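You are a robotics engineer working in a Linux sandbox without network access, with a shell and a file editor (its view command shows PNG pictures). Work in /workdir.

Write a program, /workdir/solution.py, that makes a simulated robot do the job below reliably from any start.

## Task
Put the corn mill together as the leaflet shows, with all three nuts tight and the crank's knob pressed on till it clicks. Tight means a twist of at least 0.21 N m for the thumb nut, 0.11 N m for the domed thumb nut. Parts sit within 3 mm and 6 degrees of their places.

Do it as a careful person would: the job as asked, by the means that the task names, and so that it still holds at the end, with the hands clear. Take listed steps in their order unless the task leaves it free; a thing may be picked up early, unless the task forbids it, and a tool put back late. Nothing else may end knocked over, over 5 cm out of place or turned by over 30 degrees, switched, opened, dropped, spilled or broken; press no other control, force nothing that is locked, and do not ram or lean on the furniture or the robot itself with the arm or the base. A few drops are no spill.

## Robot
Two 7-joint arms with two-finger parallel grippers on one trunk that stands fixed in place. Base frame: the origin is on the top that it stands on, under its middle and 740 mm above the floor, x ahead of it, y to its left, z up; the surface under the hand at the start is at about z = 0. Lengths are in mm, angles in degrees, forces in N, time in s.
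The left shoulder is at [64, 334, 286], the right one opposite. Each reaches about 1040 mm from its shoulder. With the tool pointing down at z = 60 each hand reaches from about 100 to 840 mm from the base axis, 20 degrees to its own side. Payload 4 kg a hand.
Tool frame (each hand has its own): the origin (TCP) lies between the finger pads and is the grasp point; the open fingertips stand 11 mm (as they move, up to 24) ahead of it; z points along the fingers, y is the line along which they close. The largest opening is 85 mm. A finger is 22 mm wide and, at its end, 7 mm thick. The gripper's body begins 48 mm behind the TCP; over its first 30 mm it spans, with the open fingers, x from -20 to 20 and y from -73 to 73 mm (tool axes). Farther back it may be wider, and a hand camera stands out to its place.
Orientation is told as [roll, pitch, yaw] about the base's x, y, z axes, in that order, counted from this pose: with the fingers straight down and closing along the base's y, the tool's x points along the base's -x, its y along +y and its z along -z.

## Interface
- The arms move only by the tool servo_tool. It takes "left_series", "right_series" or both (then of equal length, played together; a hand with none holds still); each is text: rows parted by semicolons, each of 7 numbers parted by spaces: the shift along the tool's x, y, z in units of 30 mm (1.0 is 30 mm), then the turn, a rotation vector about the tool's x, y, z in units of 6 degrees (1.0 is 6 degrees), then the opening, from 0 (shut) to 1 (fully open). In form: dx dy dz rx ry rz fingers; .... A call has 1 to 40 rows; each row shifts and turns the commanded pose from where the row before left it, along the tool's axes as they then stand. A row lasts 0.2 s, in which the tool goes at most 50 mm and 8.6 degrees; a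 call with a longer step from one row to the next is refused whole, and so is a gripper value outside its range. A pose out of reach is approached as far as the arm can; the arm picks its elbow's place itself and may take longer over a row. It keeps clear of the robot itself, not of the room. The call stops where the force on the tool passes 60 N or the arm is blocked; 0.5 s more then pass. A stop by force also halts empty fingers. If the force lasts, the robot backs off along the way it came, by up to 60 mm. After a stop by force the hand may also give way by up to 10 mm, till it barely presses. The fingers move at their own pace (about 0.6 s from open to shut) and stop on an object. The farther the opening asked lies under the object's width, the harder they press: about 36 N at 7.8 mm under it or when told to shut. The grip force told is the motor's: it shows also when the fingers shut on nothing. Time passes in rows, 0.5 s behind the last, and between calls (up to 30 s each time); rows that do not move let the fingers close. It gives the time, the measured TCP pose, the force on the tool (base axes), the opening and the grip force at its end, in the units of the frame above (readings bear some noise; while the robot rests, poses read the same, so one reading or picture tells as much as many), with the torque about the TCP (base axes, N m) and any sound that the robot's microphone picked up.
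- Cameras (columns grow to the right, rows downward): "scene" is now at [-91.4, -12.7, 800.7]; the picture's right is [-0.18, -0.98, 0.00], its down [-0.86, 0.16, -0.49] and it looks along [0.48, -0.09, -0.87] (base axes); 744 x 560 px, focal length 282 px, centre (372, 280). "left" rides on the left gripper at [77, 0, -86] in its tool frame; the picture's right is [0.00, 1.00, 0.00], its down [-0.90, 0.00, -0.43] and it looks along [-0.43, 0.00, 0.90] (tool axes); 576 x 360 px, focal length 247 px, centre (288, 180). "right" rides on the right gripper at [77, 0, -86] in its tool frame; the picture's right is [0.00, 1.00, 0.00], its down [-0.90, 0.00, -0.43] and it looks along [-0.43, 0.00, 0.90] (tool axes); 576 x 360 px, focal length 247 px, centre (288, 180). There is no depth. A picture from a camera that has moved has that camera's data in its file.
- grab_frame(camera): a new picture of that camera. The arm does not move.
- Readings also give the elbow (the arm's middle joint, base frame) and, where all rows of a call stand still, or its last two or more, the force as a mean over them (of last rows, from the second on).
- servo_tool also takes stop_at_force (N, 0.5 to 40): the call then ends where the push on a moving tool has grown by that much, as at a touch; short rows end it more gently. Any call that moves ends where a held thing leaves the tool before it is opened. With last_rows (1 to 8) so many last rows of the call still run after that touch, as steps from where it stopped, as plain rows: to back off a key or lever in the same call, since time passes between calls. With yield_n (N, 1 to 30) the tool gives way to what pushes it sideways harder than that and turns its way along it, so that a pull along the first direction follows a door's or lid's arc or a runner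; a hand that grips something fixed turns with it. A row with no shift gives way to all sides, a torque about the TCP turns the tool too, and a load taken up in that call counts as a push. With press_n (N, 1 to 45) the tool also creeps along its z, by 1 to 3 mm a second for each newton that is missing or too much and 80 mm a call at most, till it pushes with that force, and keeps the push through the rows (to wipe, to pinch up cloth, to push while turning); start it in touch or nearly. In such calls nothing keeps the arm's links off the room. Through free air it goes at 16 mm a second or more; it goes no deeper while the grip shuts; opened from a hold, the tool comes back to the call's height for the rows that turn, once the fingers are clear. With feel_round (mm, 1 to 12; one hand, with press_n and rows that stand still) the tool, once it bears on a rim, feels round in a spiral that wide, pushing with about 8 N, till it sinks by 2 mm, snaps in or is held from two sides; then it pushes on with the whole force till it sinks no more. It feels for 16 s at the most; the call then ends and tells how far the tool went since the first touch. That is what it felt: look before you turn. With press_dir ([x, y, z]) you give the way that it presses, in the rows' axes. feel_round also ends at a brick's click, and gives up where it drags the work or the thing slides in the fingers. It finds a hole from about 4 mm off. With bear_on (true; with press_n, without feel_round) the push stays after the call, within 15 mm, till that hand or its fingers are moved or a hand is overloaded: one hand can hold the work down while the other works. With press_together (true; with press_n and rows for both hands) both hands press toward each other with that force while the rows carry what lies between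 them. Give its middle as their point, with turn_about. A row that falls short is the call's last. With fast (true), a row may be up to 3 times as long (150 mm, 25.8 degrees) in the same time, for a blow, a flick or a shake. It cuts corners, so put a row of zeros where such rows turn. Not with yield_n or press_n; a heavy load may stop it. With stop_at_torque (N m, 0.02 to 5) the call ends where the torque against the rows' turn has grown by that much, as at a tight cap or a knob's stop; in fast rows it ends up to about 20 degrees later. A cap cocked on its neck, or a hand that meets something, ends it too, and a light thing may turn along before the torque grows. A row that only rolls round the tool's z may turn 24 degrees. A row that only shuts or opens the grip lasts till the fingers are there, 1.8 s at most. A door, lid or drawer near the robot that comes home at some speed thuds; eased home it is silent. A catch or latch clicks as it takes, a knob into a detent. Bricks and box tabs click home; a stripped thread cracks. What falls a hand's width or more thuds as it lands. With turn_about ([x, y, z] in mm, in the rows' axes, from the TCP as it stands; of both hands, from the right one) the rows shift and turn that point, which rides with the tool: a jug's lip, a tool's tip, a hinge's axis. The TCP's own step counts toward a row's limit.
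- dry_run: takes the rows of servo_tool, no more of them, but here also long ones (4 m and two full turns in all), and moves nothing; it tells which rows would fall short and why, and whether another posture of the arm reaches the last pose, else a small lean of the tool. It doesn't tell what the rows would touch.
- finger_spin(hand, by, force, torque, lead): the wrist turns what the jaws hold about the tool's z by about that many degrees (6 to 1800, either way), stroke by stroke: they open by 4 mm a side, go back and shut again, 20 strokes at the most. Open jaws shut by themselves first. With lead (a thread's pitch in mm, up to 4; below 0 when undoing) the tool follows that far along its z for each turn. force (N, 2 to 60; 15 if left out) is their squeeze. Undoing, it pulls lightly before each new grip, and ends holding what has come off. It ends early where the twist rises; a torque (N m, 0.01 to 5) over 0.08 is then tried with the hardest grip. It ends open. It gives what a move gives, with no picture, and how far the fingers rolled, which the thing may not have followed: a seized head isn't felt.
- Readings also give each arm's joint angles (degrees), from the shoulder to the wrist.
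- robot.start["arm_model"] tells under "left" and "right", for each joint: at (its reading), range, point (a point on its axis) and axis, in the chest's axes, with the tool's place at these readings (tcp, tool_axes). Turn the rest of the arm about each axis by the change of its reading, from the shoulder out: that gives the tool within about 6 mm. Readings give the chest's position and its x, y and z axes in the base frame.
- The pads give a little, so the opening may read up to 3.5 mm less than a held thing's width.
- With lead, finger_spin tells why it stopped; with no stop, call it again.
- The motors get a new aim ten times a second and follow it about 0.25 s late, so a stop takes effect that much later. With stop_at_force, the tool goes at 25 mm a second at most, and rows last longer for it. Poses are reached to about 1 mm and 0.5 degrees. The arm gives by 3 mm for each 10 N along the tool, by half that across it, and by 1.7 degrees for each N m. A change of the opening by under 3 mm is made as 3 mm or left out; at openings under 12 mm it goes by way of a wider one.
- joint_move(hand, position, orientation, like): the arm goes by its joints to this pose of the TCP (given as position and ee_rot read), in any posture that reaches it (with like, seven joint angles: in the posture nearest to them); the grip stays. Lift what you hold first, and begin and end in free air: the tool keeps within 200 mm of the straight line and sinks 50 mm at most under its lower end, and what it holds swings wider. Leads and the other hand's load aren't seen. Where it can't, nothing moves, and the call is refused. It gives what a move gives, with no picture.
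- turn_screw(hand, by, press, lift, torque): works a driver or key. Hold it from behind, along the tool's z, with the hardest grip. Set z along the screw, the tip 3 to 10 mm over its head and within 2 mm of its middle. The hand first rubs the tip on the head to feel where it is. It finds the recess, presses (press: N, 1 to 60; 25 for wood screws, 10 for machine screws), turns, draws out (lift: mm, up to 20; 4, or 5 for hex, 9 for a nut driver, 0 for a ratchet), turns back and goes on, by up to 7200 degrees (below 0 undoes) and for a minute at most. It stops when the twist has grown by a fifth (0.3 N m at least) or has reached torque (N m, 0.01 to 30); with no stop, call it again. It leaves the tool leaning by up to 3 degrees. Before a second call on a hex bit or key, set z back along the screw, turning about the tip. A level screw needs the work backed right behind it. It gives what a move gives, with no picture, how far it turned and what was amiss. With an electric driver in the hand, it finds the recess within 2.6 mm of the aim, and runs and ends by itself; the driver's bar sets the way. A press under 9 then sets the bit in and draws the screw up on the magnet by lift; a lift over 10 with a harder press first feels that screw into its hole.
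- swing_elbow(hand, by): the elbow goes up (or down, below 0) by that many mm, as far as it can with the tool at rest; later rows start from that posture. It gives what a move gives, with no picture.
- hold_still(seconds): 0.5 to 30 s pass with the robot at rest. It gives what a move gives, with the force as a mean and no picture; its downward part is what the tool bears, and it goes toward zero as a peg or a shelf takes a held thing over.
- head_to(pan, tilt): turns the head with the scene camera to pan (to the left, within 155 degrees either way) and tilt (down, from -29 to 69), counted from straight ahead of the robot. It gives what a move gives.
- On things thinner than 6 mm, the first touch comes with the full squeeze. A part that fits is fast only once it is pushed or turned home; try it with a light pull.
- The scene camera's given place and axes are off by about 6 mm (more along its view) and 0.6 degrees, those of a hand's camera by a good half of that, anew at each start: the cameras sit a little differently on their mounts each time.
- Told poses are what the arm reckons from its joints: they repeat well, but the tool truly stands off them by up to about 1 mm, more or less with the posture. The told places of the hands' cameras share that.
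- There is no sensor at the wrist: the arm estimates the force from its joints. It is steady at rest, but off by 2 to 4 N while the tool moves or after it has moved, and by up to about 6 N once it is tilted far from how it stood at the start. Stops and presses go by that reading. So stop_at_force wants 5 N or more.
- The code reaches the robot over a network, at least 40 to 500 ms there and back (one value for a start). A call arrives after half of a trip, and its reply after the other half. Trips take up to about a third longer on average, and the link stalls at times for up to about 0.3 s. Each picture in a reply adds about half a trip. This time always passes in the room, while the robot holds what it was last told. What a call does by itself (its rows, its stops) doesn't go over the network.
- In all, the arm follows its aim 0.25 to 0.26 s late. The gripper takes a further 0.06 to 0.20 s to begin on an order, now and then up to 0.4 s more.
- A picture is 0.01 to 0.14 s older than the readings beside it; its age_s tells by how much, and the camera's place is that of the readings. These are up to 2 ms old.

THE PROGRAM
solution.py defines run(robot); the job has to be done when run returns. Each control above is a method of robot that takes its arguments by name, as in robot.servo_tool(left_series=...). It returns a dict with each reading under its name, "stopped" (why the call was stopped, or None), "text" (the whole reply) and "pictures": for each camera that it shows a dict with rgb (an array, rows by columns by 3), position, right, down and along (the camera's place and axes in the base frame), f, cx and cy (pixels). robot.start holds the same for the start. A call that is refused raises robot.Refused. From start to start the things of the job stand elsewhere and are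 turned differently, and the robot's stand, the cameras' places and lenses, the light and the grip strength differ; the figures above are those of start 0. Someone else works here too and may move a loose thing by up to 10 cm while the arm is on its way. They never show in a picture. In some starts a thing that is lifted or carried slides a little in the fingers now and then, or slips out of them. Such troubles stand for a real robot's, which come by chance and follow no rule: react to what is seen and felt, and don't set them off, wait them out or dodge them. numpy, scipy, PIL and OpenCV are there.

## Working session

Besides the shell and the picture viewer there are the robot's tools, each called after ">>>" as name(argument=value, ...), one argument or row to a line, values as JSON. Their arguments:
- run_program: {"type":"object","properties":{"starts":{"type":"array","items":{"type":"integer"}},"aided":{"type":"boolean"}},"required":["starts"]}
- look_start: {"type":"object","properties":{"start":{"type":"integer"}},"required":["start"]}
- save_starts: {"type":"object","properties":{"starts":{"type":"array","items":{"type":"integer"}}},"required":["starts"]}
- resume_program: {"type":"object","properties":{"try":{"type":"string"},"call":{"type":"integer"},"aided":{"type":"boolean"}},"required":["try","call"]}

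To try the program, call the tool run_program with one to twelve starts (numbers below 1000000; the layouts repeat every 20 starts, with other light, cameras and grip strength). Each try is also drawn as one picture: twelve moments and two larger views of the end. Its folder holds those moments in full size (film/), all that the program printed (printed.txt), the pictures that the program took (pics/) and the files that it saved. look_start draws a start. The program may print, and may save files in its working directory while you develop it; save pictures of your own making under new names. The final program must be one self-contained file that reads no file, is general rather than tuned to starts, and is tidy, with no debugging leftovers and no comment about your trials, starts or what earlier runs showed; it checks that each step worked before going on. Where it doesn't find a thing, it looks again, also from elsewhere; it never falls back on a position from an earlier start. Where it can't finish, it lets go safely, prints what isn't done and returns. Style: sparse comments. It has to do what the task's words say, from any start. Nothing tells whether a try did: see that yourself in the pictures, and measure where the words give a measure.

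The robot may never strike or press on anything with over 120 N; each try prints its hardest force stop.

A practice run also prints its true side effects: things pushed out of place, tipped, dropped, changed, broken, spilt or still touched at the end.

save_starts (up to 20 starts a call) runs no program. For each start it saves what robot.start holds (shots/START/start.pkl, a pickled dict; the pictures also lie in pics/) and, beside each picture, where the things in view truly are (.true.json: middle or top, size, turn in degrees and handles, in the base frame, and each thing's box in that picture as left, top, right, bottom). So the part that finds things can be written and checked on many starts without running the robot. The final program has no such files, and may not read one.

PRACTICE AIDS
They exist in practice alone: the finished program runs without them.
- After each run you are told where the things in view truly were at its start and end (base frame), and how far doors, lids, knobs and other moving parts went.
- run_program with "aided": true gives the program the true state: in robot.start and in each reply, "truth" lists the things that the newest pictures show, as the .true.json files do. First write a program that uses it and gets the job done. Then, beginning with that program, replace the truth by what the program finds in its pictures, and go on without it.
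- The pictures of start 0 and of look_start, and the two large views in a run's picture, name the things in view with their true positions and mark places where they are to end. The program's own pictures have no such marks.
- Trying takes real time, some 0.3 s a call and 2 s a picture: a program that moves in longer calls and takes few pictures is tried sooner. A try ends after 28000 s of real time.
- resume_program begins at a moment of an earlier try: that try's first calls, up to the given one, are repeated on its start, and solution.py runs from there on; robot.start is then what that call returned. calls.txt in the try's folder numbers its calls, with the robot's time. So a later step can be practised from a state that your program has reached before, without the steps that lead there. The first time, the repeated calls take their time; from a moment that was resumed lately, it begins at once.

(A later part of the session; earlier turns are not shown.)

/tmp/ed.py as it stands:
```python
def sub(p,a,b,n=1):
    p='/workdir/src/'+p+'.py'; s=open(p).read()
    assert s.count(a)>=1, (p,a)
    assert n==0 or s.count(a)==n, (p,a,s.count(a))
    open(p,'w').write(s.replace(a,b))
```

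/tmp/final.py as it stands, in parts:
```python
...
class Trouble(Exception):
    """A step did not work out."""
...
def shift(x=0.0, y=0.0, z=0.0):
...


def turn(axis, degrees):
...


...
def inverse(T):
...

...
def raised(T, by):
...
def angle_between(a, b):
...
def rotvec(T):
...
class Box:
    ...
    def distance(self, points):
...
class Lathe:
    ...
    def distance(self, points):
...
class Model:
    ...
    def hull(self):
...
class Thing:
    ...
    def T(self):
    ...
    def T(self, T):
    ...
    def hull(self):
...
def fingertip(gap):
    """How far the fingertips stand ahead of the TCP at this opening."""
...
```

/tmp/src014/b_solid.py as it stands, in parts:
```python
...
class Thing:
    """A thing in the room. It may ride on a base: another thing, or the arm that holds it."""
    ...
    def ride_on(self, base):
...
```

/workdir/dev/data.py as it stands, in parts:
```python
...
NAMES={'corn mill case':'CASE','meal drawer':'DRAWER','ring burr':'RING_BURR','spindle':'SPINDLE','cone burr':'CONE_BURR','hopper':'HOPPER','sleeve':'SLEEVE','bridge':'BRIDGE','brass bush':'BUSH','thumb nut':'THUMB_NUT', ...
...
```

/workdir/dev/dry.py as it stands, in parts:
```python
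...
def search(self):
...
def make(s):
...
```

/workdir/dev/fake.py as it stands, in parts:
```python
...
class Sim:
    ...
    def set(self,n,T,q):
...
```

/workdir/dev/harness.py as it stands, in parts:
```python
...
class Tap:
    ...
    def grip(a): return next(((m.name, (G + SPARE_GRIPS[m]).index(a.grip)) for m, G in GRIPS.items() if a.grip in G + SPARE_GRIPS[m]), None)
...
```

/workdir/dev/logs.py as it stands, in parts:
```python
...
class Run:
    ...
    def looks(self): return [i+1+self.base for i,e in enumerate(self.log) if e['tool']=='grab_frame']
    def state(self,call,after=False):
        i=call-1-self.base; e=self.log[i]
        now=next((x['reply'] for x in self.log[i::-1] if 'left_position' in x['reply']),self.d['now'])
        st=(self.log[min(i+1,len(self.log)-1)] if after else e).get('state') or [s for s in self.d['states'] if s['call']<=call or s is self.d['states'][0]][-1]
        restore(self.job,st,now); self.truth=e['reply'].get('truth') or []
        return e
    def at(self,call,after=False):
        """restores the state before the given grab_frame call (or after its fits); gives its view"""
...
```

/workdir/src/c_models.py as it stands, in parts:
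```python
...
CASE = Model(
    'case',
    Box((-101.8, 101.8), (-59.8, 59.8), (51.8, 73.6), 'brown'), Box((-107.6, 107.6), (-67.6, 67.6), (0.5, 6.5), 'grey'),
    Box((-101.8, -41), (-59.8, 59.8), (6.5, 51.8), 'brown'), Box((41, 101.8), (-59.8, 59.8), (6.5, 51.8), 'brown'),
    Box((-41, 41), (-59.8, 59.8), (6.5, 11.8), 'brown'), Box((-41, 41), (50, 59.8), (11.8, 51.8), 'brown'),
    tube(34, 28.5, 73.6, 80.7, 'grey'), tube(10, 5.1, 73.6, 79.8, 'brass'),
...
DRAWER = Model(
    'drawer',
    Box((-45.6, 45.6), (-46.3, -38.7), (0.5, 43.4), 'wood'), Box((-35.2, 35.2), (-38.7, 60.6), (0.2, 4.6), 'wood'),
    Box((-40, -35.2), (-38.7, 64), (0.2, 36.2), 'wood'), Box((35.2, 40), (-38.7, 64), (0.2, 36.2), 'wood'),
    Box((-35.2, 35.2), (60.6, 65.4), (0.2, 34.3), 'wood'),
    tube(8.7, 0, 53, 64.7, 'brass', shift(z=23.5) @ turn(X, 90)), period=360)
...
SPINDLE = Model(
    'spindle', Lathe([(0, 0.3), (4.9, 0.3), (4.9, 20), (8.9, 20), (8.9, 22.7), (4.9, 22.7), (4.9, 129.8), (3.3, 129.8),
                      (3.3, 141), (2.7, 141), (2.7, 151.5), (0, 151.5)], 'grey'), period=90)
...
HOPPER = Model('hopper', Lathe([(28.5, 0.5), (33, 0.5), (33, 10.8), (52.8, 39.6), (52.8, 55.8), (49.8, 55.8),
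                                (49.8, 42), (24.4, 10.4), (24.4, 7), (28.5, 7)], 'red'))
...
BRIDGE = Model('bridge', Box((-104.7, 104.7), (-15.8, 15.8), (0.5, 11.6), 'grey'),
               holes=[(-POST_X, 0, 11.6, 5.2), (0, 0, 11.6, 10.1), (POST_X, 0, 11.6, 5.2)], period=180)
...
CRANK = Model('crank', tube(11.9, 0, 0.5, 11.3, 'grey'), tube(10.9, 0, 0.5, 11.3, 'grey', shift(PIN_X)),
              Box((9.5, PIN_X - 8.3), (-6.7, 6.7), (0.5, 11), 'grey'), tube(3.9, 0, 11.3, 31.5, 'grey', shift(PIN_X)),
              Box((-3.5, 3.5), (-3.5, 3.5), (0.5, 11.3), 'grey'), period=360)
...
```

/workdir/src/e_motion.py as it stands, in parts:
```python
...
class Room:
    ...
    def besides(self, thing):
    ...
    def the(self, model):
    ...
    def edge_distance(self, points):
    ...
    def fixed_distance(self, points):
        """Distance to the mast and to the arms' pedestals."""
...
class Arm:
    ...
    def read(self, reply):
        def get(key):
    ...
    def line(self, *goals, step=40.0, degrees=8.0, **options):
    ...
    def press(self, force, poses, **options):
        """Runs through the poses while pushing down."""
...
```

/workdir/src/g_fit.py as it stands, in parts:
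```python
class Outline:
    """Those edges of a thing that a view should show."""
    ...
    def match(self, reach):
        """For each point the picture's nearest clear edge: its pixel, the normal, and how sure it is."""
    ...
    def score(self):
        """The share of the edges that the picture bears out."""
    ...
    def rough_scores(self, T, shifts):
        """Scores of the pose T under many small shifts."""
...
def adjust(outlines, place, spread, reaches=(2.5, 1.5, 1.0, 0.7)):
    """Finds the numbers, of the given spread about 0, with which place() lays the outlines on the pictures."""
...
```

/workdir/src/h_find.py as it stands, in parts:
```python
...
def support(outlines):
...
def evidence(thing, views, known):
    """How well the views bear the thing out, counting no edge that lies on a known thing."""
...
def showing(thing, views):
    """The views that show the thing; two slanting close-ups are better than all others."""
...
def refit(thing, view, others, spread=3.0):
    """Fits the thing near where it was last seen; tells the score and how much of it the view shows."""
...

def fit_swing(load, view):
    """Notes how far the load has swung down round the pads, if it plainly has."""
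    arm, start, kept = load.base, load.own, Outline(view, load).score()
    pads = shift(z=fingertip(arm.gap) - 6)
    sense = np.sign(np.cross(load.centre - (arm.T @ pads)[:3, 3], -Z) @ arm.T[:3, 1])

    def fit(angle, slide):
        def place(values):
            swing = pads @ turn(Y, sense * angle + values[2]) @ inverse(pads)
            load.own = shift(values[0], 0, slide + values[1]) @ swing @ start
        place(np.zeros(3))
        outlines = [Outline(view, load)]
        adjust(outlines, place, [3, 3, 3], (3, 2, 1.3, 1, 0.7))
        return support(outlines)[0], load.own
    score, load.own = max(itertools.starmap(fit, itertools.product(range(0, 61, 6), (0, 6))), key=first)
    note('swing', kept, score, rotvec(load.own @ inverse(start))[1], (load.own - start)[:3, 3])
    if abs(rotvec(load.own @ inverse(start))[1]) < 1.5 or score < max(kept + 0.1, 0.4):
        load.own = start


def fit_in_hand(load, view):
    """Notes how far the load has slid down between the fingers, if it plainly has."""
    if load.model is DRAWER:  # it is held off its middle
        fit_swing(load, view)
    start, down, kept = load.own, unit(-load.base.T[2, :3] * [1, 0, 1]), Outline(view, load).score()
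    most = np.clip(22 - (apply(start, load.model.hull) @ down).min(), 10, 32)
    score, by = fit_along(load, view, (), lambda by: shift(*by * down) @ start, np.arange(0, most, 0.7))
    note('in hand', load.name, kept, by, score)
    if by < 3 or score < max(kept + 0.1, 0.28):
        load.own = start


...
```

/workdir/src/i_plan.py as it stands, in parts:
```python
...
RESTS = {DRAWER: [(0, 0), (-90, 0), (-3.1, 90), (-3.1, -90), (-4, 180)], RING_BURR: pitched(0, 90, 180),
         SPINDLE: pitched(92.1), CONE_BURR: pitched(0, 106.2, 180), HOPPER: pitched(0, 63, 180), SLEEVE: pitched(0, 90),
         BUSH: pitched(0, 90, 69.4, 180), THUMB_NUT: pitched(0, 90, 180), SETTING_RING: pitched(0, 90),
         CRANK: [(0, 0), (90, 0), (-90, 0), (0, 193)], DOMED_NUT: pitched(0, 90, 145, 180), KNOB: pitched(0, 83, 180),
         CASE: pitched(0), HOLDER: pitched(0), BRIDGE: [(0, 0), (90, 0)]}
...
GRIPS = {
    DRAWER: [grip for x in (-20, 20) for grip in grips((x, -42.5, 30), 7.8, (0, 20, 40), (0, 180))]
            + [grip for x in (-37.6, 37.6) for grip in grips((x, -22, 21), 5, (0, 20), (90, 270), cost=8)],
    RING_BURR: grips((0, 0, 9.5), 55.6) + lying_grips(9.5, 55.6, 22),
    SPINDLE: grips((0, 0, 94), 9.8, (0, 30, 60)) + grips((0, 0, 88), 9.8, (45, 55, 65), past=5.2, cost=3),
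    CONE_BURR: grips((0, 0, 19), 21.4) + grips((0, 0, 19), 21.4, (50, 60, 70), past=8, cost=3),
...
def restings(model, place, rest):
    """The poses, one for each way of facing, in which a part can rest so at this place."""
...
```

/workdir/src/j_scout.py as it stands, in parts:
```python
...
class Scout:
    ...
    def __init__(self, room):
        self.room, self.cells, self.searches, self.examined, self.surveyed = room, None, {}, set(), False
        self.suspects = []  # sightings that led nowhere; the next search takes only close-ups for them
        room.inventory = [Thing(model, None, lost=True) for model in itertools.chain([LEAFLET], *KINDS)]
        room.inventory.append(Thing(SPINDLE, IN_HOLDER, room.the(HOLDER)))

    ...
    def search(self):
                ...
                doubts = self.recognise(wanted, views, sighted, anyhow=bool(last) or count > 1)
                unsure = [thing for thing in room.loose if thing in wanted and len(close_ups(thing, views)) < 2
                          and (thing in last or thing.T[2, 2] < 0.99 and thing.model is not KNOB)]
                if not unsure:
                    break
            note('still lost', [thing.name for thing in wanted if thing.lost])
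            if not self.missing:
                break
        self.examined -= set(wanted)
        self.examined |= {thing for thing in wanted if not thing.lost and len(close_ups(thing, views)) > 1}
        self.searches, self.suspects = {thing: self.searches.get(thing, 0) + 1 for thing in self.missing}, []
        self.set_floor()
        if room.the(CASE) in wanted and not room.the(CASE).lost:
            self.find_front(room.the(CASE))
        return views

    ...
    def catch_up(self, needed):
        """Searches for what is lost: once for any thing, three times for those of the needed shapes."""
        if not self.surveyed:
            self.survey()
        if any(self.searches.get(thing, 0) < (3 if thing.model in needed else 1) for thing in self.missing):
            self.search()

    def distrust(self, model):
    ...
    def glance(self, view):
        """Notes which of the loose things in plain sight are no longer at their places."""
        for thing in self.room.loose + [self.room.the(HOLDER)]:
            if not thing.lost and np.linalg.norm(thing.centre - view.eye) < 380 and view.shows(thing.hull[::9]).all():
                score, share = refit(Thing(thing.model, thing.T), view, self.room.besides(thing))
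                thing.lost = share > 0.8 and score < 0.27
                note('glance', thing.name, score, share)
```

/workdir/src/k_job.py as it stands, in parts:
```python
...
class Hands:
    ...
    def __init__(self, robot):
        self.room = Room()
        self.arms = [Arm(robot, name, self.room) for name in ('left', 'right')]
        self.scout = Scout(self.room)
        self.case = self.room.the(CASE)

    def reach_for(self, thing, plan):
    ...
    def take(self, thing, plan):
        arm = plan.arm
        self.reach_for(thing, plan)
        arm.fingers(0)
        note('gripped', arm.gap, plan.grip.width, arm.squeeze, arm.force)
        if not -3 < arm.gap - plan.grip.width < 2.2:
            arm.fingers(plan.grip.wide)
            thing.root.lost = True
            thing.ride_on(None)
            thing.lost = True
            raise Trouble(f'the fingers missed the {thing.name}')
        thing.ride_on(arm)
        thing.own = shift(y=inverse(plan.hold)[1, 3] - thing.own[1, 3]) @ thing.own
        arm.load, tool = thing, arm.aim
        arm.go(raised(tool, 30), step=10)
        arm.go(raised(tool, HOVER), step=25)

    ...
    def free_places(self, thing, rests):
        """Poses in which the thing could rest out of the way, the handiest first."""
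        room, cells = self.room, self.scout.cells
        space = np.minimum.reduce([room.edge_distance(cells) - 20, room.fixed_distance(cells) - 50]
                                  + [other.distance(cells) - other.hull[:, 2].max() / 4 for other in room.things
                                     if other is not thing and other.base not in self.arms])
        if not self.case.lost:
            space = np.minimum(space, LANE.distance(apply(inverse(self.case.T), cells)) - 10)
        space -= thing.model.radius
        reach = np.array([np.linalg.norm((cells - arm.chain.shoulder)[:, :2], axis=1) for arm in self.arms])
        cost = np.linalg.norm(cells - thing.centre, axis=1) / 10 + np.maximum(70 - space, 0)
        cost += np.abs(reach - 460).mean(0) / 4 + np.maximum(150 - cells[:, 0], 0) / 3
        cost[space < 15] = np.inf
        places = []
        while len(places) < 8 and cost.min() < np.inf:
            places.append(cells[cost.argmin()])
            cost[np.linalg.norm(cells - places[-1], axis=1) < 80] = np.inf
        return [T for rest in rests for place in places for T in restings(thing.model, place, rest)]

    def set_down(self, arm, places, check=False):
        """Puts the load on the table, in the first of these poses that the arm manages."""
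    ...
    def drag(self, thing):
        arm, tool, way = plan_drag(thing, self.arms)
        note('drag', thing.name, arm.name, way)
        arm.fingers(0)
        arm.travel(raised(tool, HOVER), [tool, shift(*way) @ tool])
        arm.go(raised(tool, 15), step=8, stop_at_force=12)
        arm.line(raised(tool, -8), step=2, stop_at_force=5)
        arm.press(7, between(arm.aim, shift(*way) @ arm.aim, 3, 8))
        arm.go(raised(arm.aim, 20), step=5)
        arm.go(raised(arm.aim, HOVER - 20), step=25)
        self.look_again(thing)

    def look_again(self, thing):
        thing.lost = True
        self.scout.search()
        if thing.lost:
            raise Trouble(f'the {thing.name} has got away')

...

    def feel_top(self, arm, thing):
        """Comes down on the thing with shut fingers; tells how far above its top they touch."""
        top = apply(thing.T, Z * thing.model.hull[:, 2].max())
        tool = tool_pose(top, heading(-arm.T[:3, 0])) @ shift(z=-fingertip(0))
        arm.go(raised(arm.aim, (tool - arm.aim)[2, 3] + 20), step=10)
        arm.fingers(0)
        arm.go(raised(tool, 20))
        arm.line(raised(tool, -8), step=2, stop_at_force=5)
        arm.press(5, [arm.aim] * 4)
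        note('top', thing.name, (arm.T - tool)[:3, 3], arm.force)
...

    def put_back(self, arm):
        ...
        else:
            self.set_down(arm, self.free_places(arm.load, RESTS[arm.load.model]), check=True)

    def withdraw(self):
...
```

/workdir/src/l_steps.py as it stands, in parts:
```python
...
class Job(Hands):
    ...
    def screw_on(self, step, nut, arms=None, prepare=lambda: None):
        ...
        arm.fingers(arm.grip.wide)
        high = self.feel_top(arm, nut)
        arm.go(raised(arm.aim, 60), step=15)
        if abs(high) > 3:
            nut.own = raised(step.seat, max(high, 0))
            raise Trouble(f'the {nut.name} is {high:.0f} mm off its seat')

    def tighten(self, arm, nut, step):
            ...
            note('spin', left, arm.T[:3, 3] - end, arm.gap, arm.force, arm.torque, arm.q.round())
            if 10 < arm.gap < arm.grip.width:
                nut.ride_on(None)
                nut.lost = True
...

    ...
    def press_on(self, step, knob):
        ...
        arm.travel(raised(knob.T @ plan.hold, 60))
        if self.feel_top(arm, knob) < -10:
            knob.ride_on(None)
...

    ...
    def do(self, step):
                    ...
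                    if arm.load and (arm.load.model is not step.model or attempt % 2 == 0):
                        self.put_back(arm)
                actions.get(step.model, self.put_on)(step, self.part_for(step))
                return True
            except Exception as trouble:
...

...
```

View /workdir/m.png

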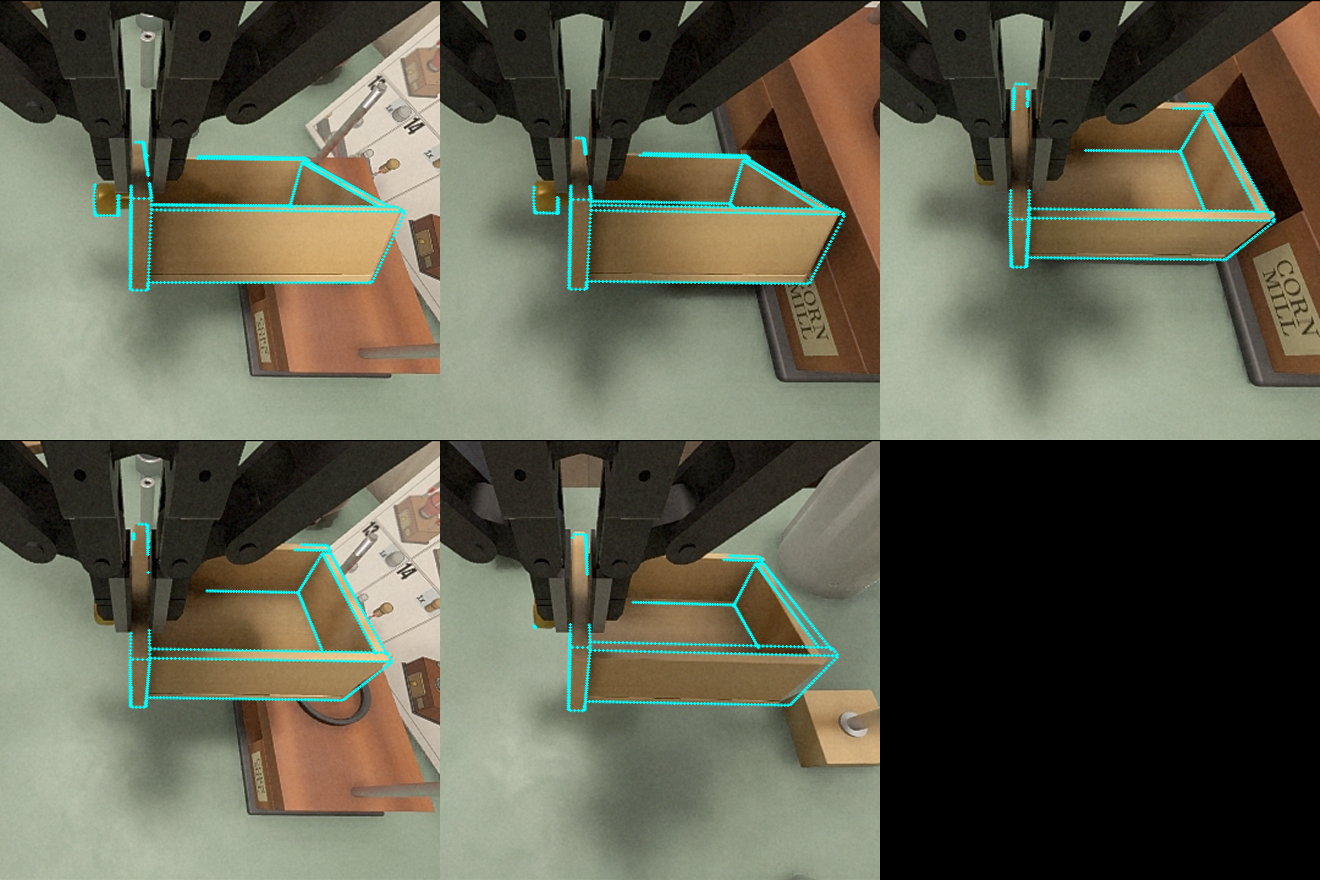

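```bash
cd /workdir; python - <<'EOF'
s=open('src/h_find.py').read()
a=s.index('def fit_swing'); b=s.index('def fit_in_hand')
s=s[:a]+'''def fit_swing(load, view):
    """Notes how far the load has swung round the pads, if it plainly has."""
    arm, start, kept = load.base, load.own, Outline(view, load).score()
    pads = shift(z=fingertip(arm.gap) - 6)
    down = np.sign(np.cross(load.centre - (arm.T @ pads)[:3, 3], -Z) @ arm.T[:3, 1])
    slides = np.array(list(itertools.product(np.arange(-9, 9.1), [0], np.arange(-3, 15.1))))

    def place(x, z, angle):
        load.own = shift(x, 0, z) @ pads @ turn(Y, angle) @ inverse(pads) @ start

    def rough(angle):
        place(0, 0, angle)
        scores = Outline(view, load, (), 4.0).rough_scores(load.T, slides @ arm.T[:3, :3].T)
        return scores.max(), np.r_[slides[scores.argmax(), ::2], angle]

    def fit(values):
        place(*values)
        outlines = [Outline(view, load)]
        adjust(outlines, lambda more: place(*values + more), [2, 2, 2], (2, 1.3, 1, 0.7))
        return support(outlines)[0], load.own
    guessed = sorted(map(rough, down * np.arange(-6, 61, 1.5)), key=first)[-6:]
    score, load.own = max((fit(values) for _, values in guessed), key=first)
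    note('swing', kept, score, rotvec(load.own @ inverse(start))[1], (load.own - start)[:3, 3])
    if abs(rotvec(load.own @ inverse(start))[1]) < 1.5 or score < max(kept + 0.1, 0.4):
        load.own = start


'''+s[b:]
open('src/h_find.py','w').write(s)
EOF
cat > /tmp/a.py <<'EOF'
exec(open('/workdir/dev/logs.py').read())
def note(*a): pass
for d in sorted(glob.glob('runs/01[5679]_start*'))[int(sys.argv[1])::2]:
    if not os.path.exists(d+'/log.pkl'): continue
    R=Run(os.path.basename(d))
    for c in R.looks():
        e=R.log[c-1]; st=e['state']
        if not st or not any(b==e['args']['camera'] and n=='drawer' for n,T,b,*_ in st['things']): continue
        v=R.at(c); arm={a.name:a for a in R.job.arms}[e['args']['camera']]
        if arm.load is None: continue
        th=arm.load; kept=Outline(v,th).score(); t0=time.time(); 
        tr=[t for t in R.truth if t['name']=='meal drawer'][0]
        def err(): h=th.hull; return np.round([h[:,2].min(),h[:,2].max()]-np.array(tr['foot_top_z']),1)
        e0=err(); o=th.own; fit_in_hand(th,v); s=Outline(v,th).score()
        print(d[5:],c,arm.grip.tilt,'kept %.2f new %.2f'%(kept,s),'true',tr.get('tilt'),'fit %.1f'%angle_between(th.T[:3,2],Z),e0,err() if th.own is not o else '', '%.1fs'%(time.time()-t0),flush=True)
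EOF
export OMP_NUM_THREADS=1 OPENBLAS_NUM_THREADS=1; (python /tmp/a.py 0 > /tmp/s0.txt & python /tmp/a.py 1 > /tmp/s1.txt; wait); cat /tmp/s0.txt /tmp/s1.txt | sort | awk '$5!=$7 || $9>1'; cat /tmp/s0.txt /tmp/s1.txt | wc -l
```

```text
016_start1 366 40 kept 0.18 new 0.65 true 0 fit 0.2 [8.7 8.2] [0.6 0.1] 2.5s
016_start6 220 40 kept 0.17 new 0.70 true 0 fit 0.2 [7.9 6.4] [ 0.5 -1. ] 1.9s
019_start53 46 0 kept 0.19 new 0.57 true 38 fit 38.2 [46.9 -3.3] [ 1.6 -2.3] 1.9s
019_start53 48 0 kept 0.20 new 0.55 true 36 fit 35.6 [46.6 -2.6] [ 0.5 -4.5] 1.8s
019_start53 51 0 kept 0.28 new 0.71 true 9 fit 8.7 [19.9  4.2] [ 1.2 -1.6] 1.4s
019_start53 65 0 kept 0.37 new 0.67 true 9 fit 9.0 [11.5 -4.8] [ 1.1 -2.4] 1.6s
019_start53 67 0 kept 0.37 new 0.67 true 9 fit 9.0 [11.5 -5.8] [ 1.1 -3.2] 2.1s
019_start53 70 0 kept 0.35 new 0.65 true 9 fit 9.0 [12.3 -6. ] [ 1.8 -3.5] 1.8s
019_start53 84 0 kept 0.22 new 0.51 true 12 fit 12.3 [18.7 -5.8] [ 0.9 -5.8] 1.5s
019_start57 48 0 kept 0.32 new 0.72 true 3 fit 3.1 [ 4.5 -1. ] [ 0.7 -0.6] 1.7s
019_start57 50 0 kept 0.33 new 0.74 true 3 fit 3.1 [ 5.5 -1. ] [ 1.7 -0.6] 1.7s
019_start57 53 0 kept 0.33 new 0.73 true 3 fit 3.1 [ 4.7 -0.8] [ 0.8 -0.5] 1.6s
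019_start57 67 0 kept 0.27 new 0.72 true 3 fit 3.2 [ 5.9 -1.4] [ 1.6 -1.5] 1.7s
134
```

```bash
cd /workdir; grep -h -A1 "\] pushed" runs/01[5679]_start*/notes.txt | grep -v "^--" | sed 's/the force on the tool changed by as much as was asked//' | cut -c1-200 | grep pushed | sed 's/.*pushed//' | awk '{print}' | sed 's/stopped in row//; s/(.* hand): the force on the tool changed by as[^0-9]*//' | head -60 | paste - - ; grep -h "\] drawer " runs/01[5679]_start*/notes.txt | awk '{printf "%s ",$4}'
```

```text
  11 7.78 [-1.3  0.  -0.5]	  11 7.98 [-2.3 -0.3  0.8]
  10 7.61 [-1.4 -3.2 -1.5]	  9 5.29 [-0.3 -0.1 -1.6]
  10 6.7 [-2.  -0.1  0.9]	  10 7.61 [-1.2  0.4  0.3]
  10 8.0 [-1.3  1.2 -1.4]	  10 6.77 [ 0.8  1.3 -1.7]
  11 7.18 [-0.9 -0.2 -0.1]	  10 7.81 [-1.   0.8  0.6]
  9 7.79 [ 0.7 -0.2 -0.5]	  10 7.53 [-2.   1.7  0.7]
  9 6.36 [-0.3  1.7  1.2]	  10 8.11 [ 0.1  1.1 -0.6]
  10 7.56 [-0.2 -0.1 -0.9]	  7 3.24 [-0.7 -0.8  0.3]
  9 5.45 [0.5 0.2 0.7]	  8 5.31 [-0.7  0.8 -0.1]
  7 5.14 [-0.4  0.3  0.1]	  9 7.15 [-1.4 -0.4  0.9]
  9 5.47 [ 0.3 -0.2 -0.2]	  10 7.53 [-3.   0.   0.3]
  10 7.82 [-1.  -0.2 -0.5]	  10 7.97 [-2.2  0.5  0.3]
  10 6.96 [-0.5 -0.4 -0.2]	  11 7.85 [-0.4 -2.3 -1.4]
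  9 6.97 [-1.5  1.2 -0.9]	  10 7.7 [-1.2 -0.2  1.1]
  10 6.53 [ 1.1 -0.1  0.4]	  11 7.06 [-0.9  1.  -0.1]
  11 6.36 [-0.5  0.6  0.1]	  10 6.11 [-2.5  1.2  1.2]
  9 4.68 [-2.6  0.8 -2.7]	  10 6.1 [-1.6 -0.2 -1. ]
  9 5.73 [1.1 1.4 0. ]	  11 8.01 [-0.3  0.   1. ]
  9 4.36 [-0.4 -0.6  0.5]	  9 6.8 [-2.2  0.7 -0.7]
  10 8.83 [-1.8  0.  -0.9]	  10 6.92 [2.1 1.  0.6]
  10 7.66 [-0.6 -1.2  1.2]	  8 4.95 [-2.2 -0.6  0.4]
  9 6.57 [-1.7  1.3 -1. ]	  10 6.02 [-0.8  0.3  1.5]
  10 6.87 [1.7 0.3 0.4]	  9 6.15 [-1.3 -0.3  1.3]
30.66 0.98 29.34 -0.04 28.64 7.67 7.74 0.12 30.91 1.55 30.04 0.22 29.68 0.19 31.26 1.13 30.8 1.54 30.24 8.01 0.34 0.24 29.16 0.24 30.17 1.17 29.11 1.24 28.87 0.17 29.97 11.62 0.2 7.31 10.71 11.64 -0.21 -0.25 29.07 3.94 11.0 0.26 30.25 0.33 30.21 0.57 30.5 0.43 31.14 1.37 30.27 1.07 30.46 1.1 31.6 0.93 31.1 1.38 31.57 1.24 30.9 1.36 30.6 -0.33 29.99 1.04 30.93 1.09 30.36 1.51 29.85 0.7 29.56 1.26 31.3 1.02 30.88 0.61 31.76 1.26 29.67 1.23 29.2 1.44 31.01 1.41 30.65 1.45 29.83 1.06 30.5 0.92 
```

```bash
cd /workdir; python - <<'EOF'
exec(open('/tmp/ed.py').read())
# touch
sub('k_job','''    def feel_top(self, arm, thing):
''','''    def feel_top(self, arm, thing, force):
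''')
sub('k_job','''        arm.line(raised(tool, -8), step=2, stop_at_force=5)
        arm.press(5, [arm.aim] * 4)
        note('top',''','''        arm.line(raised(tool, -8), step=2, stop_at_force=force)
        arm.press(force, [arm.aim] * 6)
        note('top',''')
sub('l_steps','''        high = self.feel_top(arm, nut)
''','''        high = self.feel_top(arm, nut, 9)
''')
sub('l_steps','''            nut.own = raised(step.seat, max(high, 0))
''','''            nut.own = raised(step.seat, np.clip(high, 0, thread))
''')
sub('l_steps','self.feel_top(arm, knob) < -10','self.feel_top(arm, knob, 5) < -10')
sub('l_steps','''            if 10 < arm.gap < arm.grip.width:
''','''            if arm.gap < 10:
                nut.own = step.seat
                raise Trouble(f'the fingers missed the {nut.name}')
            if arm.gap < arm.grip.width:
''')
# origin
sub('k_job','''        thing.ride_on(arm)
        thing.own = shift(y=''','''        self.origins[thing] = [] if thing.base else [thing.T]
        thing.ride_on(arm)
        thing.own = shift(y=''')
sub('k_job','''        self.case = self.room.the(CASE)
''','''        self.case, self.origins = self.room.the(CASE), {}
''')
sub('k_job','''            self.set_down(arm, self.free_places(arm.load, RESTS[arm.load.model]), check=True)
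''','''            self.set_down(arm, self.free_places(arm.load, RESTS[arm.load.model]) + self.origins[arm.load], check=True)
''')
# glance
sub('j_scout','''        """Notes which of the loose things in plain sight are no longer at their places."""
''','''        """Notes which of the loose things in plain sight have been nudged, or are no longer at their places."""
''')
sub('j_scout','''                score, share = refit(Thing(thing.model, thing.T), view, self.room.besides(thing))
                thing.lost = share > 0.8 and score < 0.27
                note('glance', thing.name, score, share)
''','''                seen, others = Thing(thing.model, thing.T), self.room.besides(thing)
                kept = Outline(view, seen, others).score()
                score, share = refit(seen, view, others)
                note('glance', thing.name, kept, score, share, (seen.T - thing.T)[:2, 3])
                thing.lost = share > 0.8 and score < 0.27
                if share > 0.8 and score > max(kept + 0.25, 0.5):
                    thing.T = seen.T
''')
sub('j_scout','''        if any(self.searches.get(thing, 0) < (3 if thing.model in needed else 1) for thing in self.missing):
            self.search()
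''','''        due = [thing for thing in self.missing if self.searches.get(thing, 0) < (3 if thing.model in needed else 1)]
        for thing, other in itertools.product(due, self.room.loose):  # it may lie where another is thought to be
            if thing.own is not None and np.linalg.norm(thing.centre - other.centre) < 200 * self.searches.get(thing, 0):
                other.lost = True
        if due:
            self.search()
''')
EOF
grep -n "def T\|T.setter" -A4 src/b_solid.py; sed -n '/^class Thing/,$p' src/b_solid.py; awk 'length>120 && !/note\(/ {print FILENAME": "FNR}' src/*.py
```

```text
157:    def T(self):
158-        return self.base.T @ self.own if self.base else self.own
159-
160:    @T.setter
161:    def T(self, T):
162-        self.own = inverse(self.base.T) @ T if self.base else T
163-
164-    @property
165-    def centre(self):
class Thing:
    """A thing in the room. It may ride on a base: another thing, or the arm that holds it."""

    def __init__(self, model, T, base=None, lost=False):
        self.model, self.name, self.own, self.base, self.lost = model, model.name, T, base, lost

    @property
    def root(self):
        return self.base.root if isinstance(self.base, Thing) else self

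    @property
    def T(self):
        return self.base.T @ self.own if self.base else self.own

    @T.setter
    def T(self, T):
        self.own = inverse(self.base.T) @ T if self.base else T

    @property
    def centre(self):
        return apply(self.T, self.model.middle)

    @property
    def hull(self):
        return apply(self.T, self.model.hull)

    def ride_on(self, base):
        T, self.base = self.T, base
        self.T = T

    def distance(self, points):
        return self.model.distance(apply(inverse(self.T), points))

    def hides(self, points, eye, slack=0.3):
        back = inverse(self.T)
        return self.model.hides(apply(back, points), apply(back, eye), slack)
src/j_scout.py: 159
```

```bash
cd /workdir; python - <<'EOF'
exec(open('/tmp/ed.py').read())
sub('j_scout','''        for thing, other in itertools.product(due, self.room.loose):  # it may lie where another is thought to be
            if thing.own is not None and np.linalg.norm(thing.centre - other.centre) < 200 * self.searches.get(thing, 0):
                other.lost = True
''','''        for thing, other in itertools.product(due, self.room.loose):  # it may lie where another is thought to be
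            reach = 200 * self.searches.get(thing, 0)
            other.lost |= thing.own is not None and np.linalg.norm(thing.centre - other.centre) < reach
''')
EOF
cat > /tmp/a.py <<'EOF'
exec(open('/workdir/dev/logs.py').read())
import re
TN={v.lower().replace('_',' '):k for k,v in NAMES.items()}
for d in sorted(glob.glob('runs/01[579]_start*')):
    if not os.path.exists(d+'/log.pkl'): continue
    R=Run(os.path.basename(d))
    for l in open(d+'/notes.txt'):
        m=re.match(r'\[(\d+) .*TROUBLE the (.*) slipped',l)
        if not m: continue
        c=int(m[1]); name=m[2]; e=R.log[c-1]; st=e['state']; h=next(b for n,T,b,*_ in st['things'] if b in('left','right'))
        k=next(i for i in range(c-1,0,-1) if not any(b==h for n,T,b,*_ in R.log[i]['state']['things']))
        p0=np.array(R.log[k]['reply'][h+'_position']); p1=np.array(e['reply'][h+'_position'])
        lands=[t for x in R.log[c:c+25] for t in x['reply'].get('truth') or [] if t['name']==TN[name]]
        t=min(lands,key=lambda t:np.linalg.norm(np.array(t['centre'])[:2]-p0[:2])) if lands else None
        print(d[5:],name,'calls after grip',c-1-k,e['tool'],'tool moved',(p1-p0).round(),'landed',t and (np.array(t['centre'])-p0)[:2].round(),t and (t['tilt'],t['foot_top_z'][0]))
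EOF
python /tmp/a.py
```

```text
015_start0 thumb nut calls after grip 3 joint_move tool moved [ 35.  -7. 111.] landed [-14. -27.] (180, 0.0)
015_start18 thumb nut calls after grip 1 servo_tool tool moved [-0.  0. 30.] landed [-0. -2.] (1, 0.0)
015_start2 drawer calls after grip 5 servo_tool tool moved [  41. -102.   54.] landed [  83. -128.] (0, 0.0)
015_start2 cone burr calls after grip 2 servo_tool tool moved [-0. -0. 95.] landed [2. 1.] (0, 0.0)
015_start5 bush calls after grip 4 joint_move tool moved [-218.   56.  311.] landed [-154.   32.] (180, 0.0)
015_start7 spindle calls after grip 2 servo_tool tool moved [ 0.  0. 95.] landed [ 1. -1.] (0, 8.0)
015_start9 ring burr calls after grip 2 servo_tool tool moved [ 0.  1. 95.] landed [ 11. -22.] (0, 0.0)
015_start9 sleeve calls after grip 26 joint_move tool moved [-180. -474.  150.] landed [-43.  46.] (0, 0.0)
015_start9 sleeve calls after grip 3 joint_move tool moved [ 10. -96. 155.] landed [ 11. -85.] (0, 30.0)
017_start40 thumb nut calls after grip 4 joint_move tool moved [ 42.  92. 101.] landed [113. 108.] (0, 0.0)
017_start41 ring burr calls after grip 4 joint_move tool moved [ 146. -216.  174.] landed [ 139. -192.] (0, 96.0)
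017_start42 drawer calls after grip 5 servo_tool tool moved [  41. -103.   91.] landed [  84. -128.] (0, 191.0)
017_start42 bush calls after grip 3 joint_move tool moved [122.  49. 157.] landed [118.  49.] (0, 0.0)
017_start42 crank calls after grip 3 joint_move tool moved [ 32.  39. 126.] landed [29. 38.] (0, 0.0)
017_start42 crank calls after grip 1 servo_tool tool moved [ 1. -0. 31.] landed [3. 2.] (0, 0.0)
017_start42 domed nut calls after grip 2 servo_tool tool moved [ 0. -0. 96.] landed [-23.  14.] (145, -6.0)
017_start42 domed nut calls after grip 2 servo_tool tool moved [-0.  0. 36.] landed [-3.  0.] (180, 0.0)
019_start51 domed nut calls after grip 1 servo_tool tool moved [-0. -1. 29.] landed [ 4. -4.] (0, 0.0)
019_start53 ring burr calls after grip 3 joint_move tool moved [-0. -0. 95.] landed [58. 20.] (90, -11.0)
019_start53 thumb nut calls after grip 1 servo_tool tool moved [-0.  0. 30.] landed [-0.  0.] (0, 0.0)
019_start54 crank calls after grip 1 servo_tool tool moved [ 0.  0. 31.] landed [ 1. -3.] (0, 0.0)
019_start57 drawer calls after grip 24 servo_tool tool moved [   4. -183.   46.] landed [  48. -188.] (0, 95.0)
019_start57 ring burr calls after grip 2 servo_tool tool moved [-0. -0. 95.] landed [-13.  26.] (0, 0.0)
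019_start57 knob calls after grip 7 servo_tool tool moved [14.  6. -2.] landed [-16. -36.] (96, 155.0)
019_start61 ring burr calls after grip 2 servo_tool tool moved [-0.  0. 95.] landed [-6.  2.] (0, 154.0)
019_start61 bridge calls after grip 2 servo_tool tool moved [-0.  0. 96.] landed [-0.  2.] (0, 30.0)
019_start61 thumb nut calls after grip 2 servo_tool tool moved [ 0.  1. 36.] landed [-1.  5.] (0, 0.0)
019_start61 crank calls after grip 3 joint_move tool moved [ 39. 136. 180.] landed [16. 81.] (90, 92.0)
019_start61 domed nut calls after grip 3 joint_move tool moved [85. 50. 95.] landed [73. 45.] (0, 0.0)
```

```bash
cd /workdir; cat dev/run_dev.py; sed -n 1,26p dev/harness.py
```

```text
def run(robot):
    first_ = STATE['start'] if STATE else robot.start
    tap, states = Tap(robot, first_), []
    def save(): pickle.dump(dict(start=first_, now=robot.start, states=states, state=STATE), open('log.pkl', 'wb'))
    try:
        job = Job(tap); JOB.append(job)
        if STATE: restore(job, STATE, robot.start); job.scout.surveyed = True
        for i, step in enumerate(STEPS):
            if (STATE['step'] if STATE else 0) <= i and i in LAST:
                job.arms[0].call('hold_still', seconds=0.5)
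                states.append(state_of(job, i)); note('=== step', i); save()
                if not job.do(step): print('FAILED', i); note('FAILED', i); break
        job.arms[0].call('hold_still', seconds=0.5)
        states.append(state_of(job, max(LAST) + 1)); note('=== end')
        job.leave(); job.room.look(); print('end')
    except Exception:
        note(traceback.format_exc()[-1500:]); print(traceback.format_exc()[-150:])
    finally:
        save()

import pickle, base64, traceback, time, io
np.set_printoptions(precision=2, suppress=True, linewidth=170)
LOG, JOB = [], []
NOTES = open('notes.txt', 'w') if __name__ != '__main__' else None
def note(*a):
    print('[%d %.0fs]' % (len(LOG) + BASE, next((e['reply']['time'] for e in LOG[::-1] if 'time' in e['reply']), 0)), *[round(float(x), 2) if isinstance(x, (float, np.floating)) else x[:70] if isinstance(x, str) and x.startswith('stopped') else x for x in a], file=NOTES, flush=True)
def pack(r):
    return dict(r, pictures={k: dict(p, rgb=cv2.imencode('.png', p['rgb'])[1]) for k, p in (r.get('pictures') or {}).items()})
class Tap:
    def __init__(self, robot, start):
        self._r, self.start, self.Refused = robot, start, robot.Refused
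    def __getattr__(self, name):
        def f(**k):
            t0, st = time.time(), JOB and state_of(JOB[0], -1)
            try: r = getattr(self._r, name)(**k)
            except self.Refused as e:
                note('REFUSED', name, str(e)[:300], {a: np.round(b) for a, b in k.items() if a in ('position', 'like')}, JOB and [a.q.round() for a in JOB[0].arms]); REFUSED.append(len(LOG)); raise
            LOG.append(dict(tool=name, args=k, reply=pack(r), state=st, wall=(t0, time.time())))
            if SINK: pickle.dump(LOG[-1], SINK); SINK.flush(); LOG[-1] = dict(reply={k: r[k] for k in ('time', 'truth') if k in r})
            extra = [l for l in r.get('text', '').split('\n') if not l.startswith(('time', 'left_', 'right_', 'chest', 'head', 'left j', 'right j')) and 'by as much as was asked' not in l]
            if extra and name != 'grab_frame': note('   >>', name, ' | '.join(extra)[:500])
            return r
        return f
REFUSED, SINK = [], open('calls.pkl', 'wb') if __name__ != '__main__' else None
def state_of(job, step):
```

```bash
cd /workdir; python - <<'EOF'
exec(open('/tmp/ed.py').read())
sub('j_scout','''        self.suspects = []  # sightings that led nowhere; the next search takes only close-ups for them
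''','''        self.suspects = []  # sightings that led nowhere; the next search takes only close-ups for them
        self.vague = []  # what the last search sighted but could not make out
''')
sub('j_scout','''        self.examined -= set(wanted)
''','''        self.vague = [seen for seen in doubts if evidence(seen, showing(seen, views), room.things) > 0.22]
        self.examined -= set(wanted)
''')
sub('k_job','''    def look_again(self, thing):
''','''    def draw_out(self, model):
        """A part that two searches have not made out may lean on something; it is drawn into the open."""
        for thing, seen in itertools.product(self.scout.missing, self.scout.vague):
            if thing.model is seen.model is model is not CASE and self.scout.searches.get(thing, 0) > 1:
                thing.own, thing.base, thing.lost = seen.T, None, False
                return self.drag(thing)

    def look_again(self, thing):
'''.replace(' is not CASE',''))
sub('l_steps','''                        self.put_back(arm)
                actions.get(''','''                        self.put_back(arm)
                self.draw_out(step.model)
                actions.get(''')
sub('k_job','''        space = np.minimum.reduce([room.edge_distance(cells) - 20, room.fixed_distance(cells) - 50]
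                                  + [other.distance(cells) - other.hull[:, 2].max() / 4 for other in room.things
                                     if other is not thing and other.base not in self.arms])
''','''        others = [other for other in room.besides(thing) if other.base not in self.arms]
        space = np.minimum.reduce([room.edge_distance(cells) - 20, room.fixed_distance(cells) - 50]
                                  + [other.distance(cells) - other.hull[:, 2].max() / 4 for other in others])
''')
EOF
cat > /tmp/a.py <<'EOF'
exec(open('/workdir/dev/dry.py').read().split("if __name__")[0])
print({m.name:round(m.radius) for m in GRIPS})
for s in range(20):
    sim,job=make(s); print(s,[ (m.name,len(job.free_places(job.room.the(m),[RESTS[m][0]]))//len(restings(m,[0,0],RESTS[m][0]))) for m in (DRAWER,BRIDGE,SPINDLE,HOPPER,CRANK)])
EOF
python /tmp/a.py
```

```text
{'drawer': 78, 'ring burr': 30, 'spindle': 76, 'cone burr': 24, 'hopper': 60, 'sleeve': 39, 'bridge': 106, 'bush': 18, 'thumb nut': 16, 'setting ring': 18, 'crank': 54, 'domed nut': 15, 'knob': 26}
0 [('drawer', 2), ('bridge', 2), ('spindle', 1), ('hopper', 8), ('crank', 8)]
1 [('drawer', 4), ('bridge', 1), ('spindle', 3), ('hopper', 6), ('crank', 8)]
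2 [('drawer', 6), ('bridge', 2), ('spindle', 8), ('hopper', 8), ('crank', 8)]
3 [('drawer', 4), ('bridge', 0), ('spindle', 3), ('hopper', 8), ('crank', 8)]
4 [('drawer', 3), ('bridge', 1), ('spindle', 4), ('hopper', 8), ('crank', 8)]
5 [('drawer', 1), ('bridge', 1), ('spindle', 2), ('hopper', 8), ('crank', 8)]
6 [('drawer', 6), ('bridge', 0), ('spindle', 6), ('hopper', 8), ('crank', 8)]
7 [('drawer', 5), ('bridge', 1), ('spindle', 5), ('hopper', 8), ('crank', 8)]
8 [('drawer', 5), ('bridge', 1), ('spindle', 6), ('hopper', 8), ('crank', 8)]
9 [('drawer', 6), ('bridge', 2), ('spindle', 7), ('hopper', 8), ('crank', 8)]
10 [('drawer', 5), ('bridge', 0), ('spindle', 5), ('hopper', 8), ('crank', 8)]
11 [('drawer', 6), ('bridge', 2), ('spindle', 5), ('hopper', 8), ('crank', 8)]
12 [('drawer', 5), ('bridge', 2), ('spindle', 4), ('hopper', 8), ('crank', 8)]
13 [('drawer', 4), ('bridge', 2), ('spindle', 4), ('hopper', 8), ('crank', 8)]
14 [('drawer', 4), ('bridge', 1), ('spindle', 5), ('hopper', 8), ('crank', 8)]
15 [('drawer', 6), ('bridge', 1), ('spindle', 4), ('hopper', 8), ('crank', 8)]
16 [('drawer', 8), ('bridge', 1), ('spindle', 8), ('hopper', 8), ('crank', 8)]
17 [('drawer', 7), ('bridge', 1), ('spindle', 5), ('hopper', 8), ('crank', 8)]
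18 [('drawer', 2), ('bridge', 0), ('spindle', 2), ('hopper', 8), ('crank', 8)]
19 [('drawer', 1), ('bridge', 0), ('spindle', 2), ('hopper', 8), ('crank', 8)]
```

```bash
cd /workdir; ls; ls dev src; wc -l src/*.py; cat /tmp/ed.py
```

```text
dev
m.png
m0.png
m1.png
old
pics
runs
shots
show2.py
show_truth.py
solution.py
src
start0
dev:
base.py
build.py
bundle.pkl
bundle.py
cands0.pkl
cands1.pkl
chk_survey.py
close.pkl
crops.py
data.py
drops.py
dry.py
dry_rest.py
fake.py
feats0.pkl
feats1.pkl
final.py
grid.py
harness.py
ims.pkl
inhand.py
inhand2.py
kin.py
layouts.pkl
layouts.py
lib.py
logs.py
mk_cands.py
mk_close.py
mk_feats.py
mon.sh
mont.py
params.py
plain.py
refusals.py
run_aided.py
run_dev.py
run_drop.py
run_scout.py
run_side.py
run_survey.py
show_ims.py
side.py
slides.py
survey_core.py
svy.py
t_boost.py
t_col.py
t_crank.py
t_dr.py
t_find.py
t_fit.py
t_ident.py
t_leaf.py
t_leaf2.py
t_map.py
t_pads.py
t_park.py
t_plan.py
t_rest.py
t_spot.py
t_table.py
tl.py
why.py

src:
a_geom.py
b_solid.py
c_models.py
d_kin.py
e_motion.py
f_view.py
g_fit.py
h_find.py
i_plan.py
j_scout.py
k_job.py
l_steps.py
    93 src/a_geom.py
   181 src/b_solid.py
    51 src/c_models.py
   102 src/d_kin.py
   355 src/e_motion.py
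   104 src/f_view.py
   105 src/g_fit.py
   318 src/h_find.py
   241 src/i_plan.py
   302 src/j_scout.py
   284 src/k_job.py
   302 src/l_steps.py
  2438 total
def sub(p,a,b,n=1):
    p='/workdir/src/'+p+'.py'; s=open(p).read()
    assert s.count(a)>=1, (p,a)
    assert n==0 or s.count(a)==n, (p,a,s.count(a))
    open(p,'w').write(s.replace(a,b))
```

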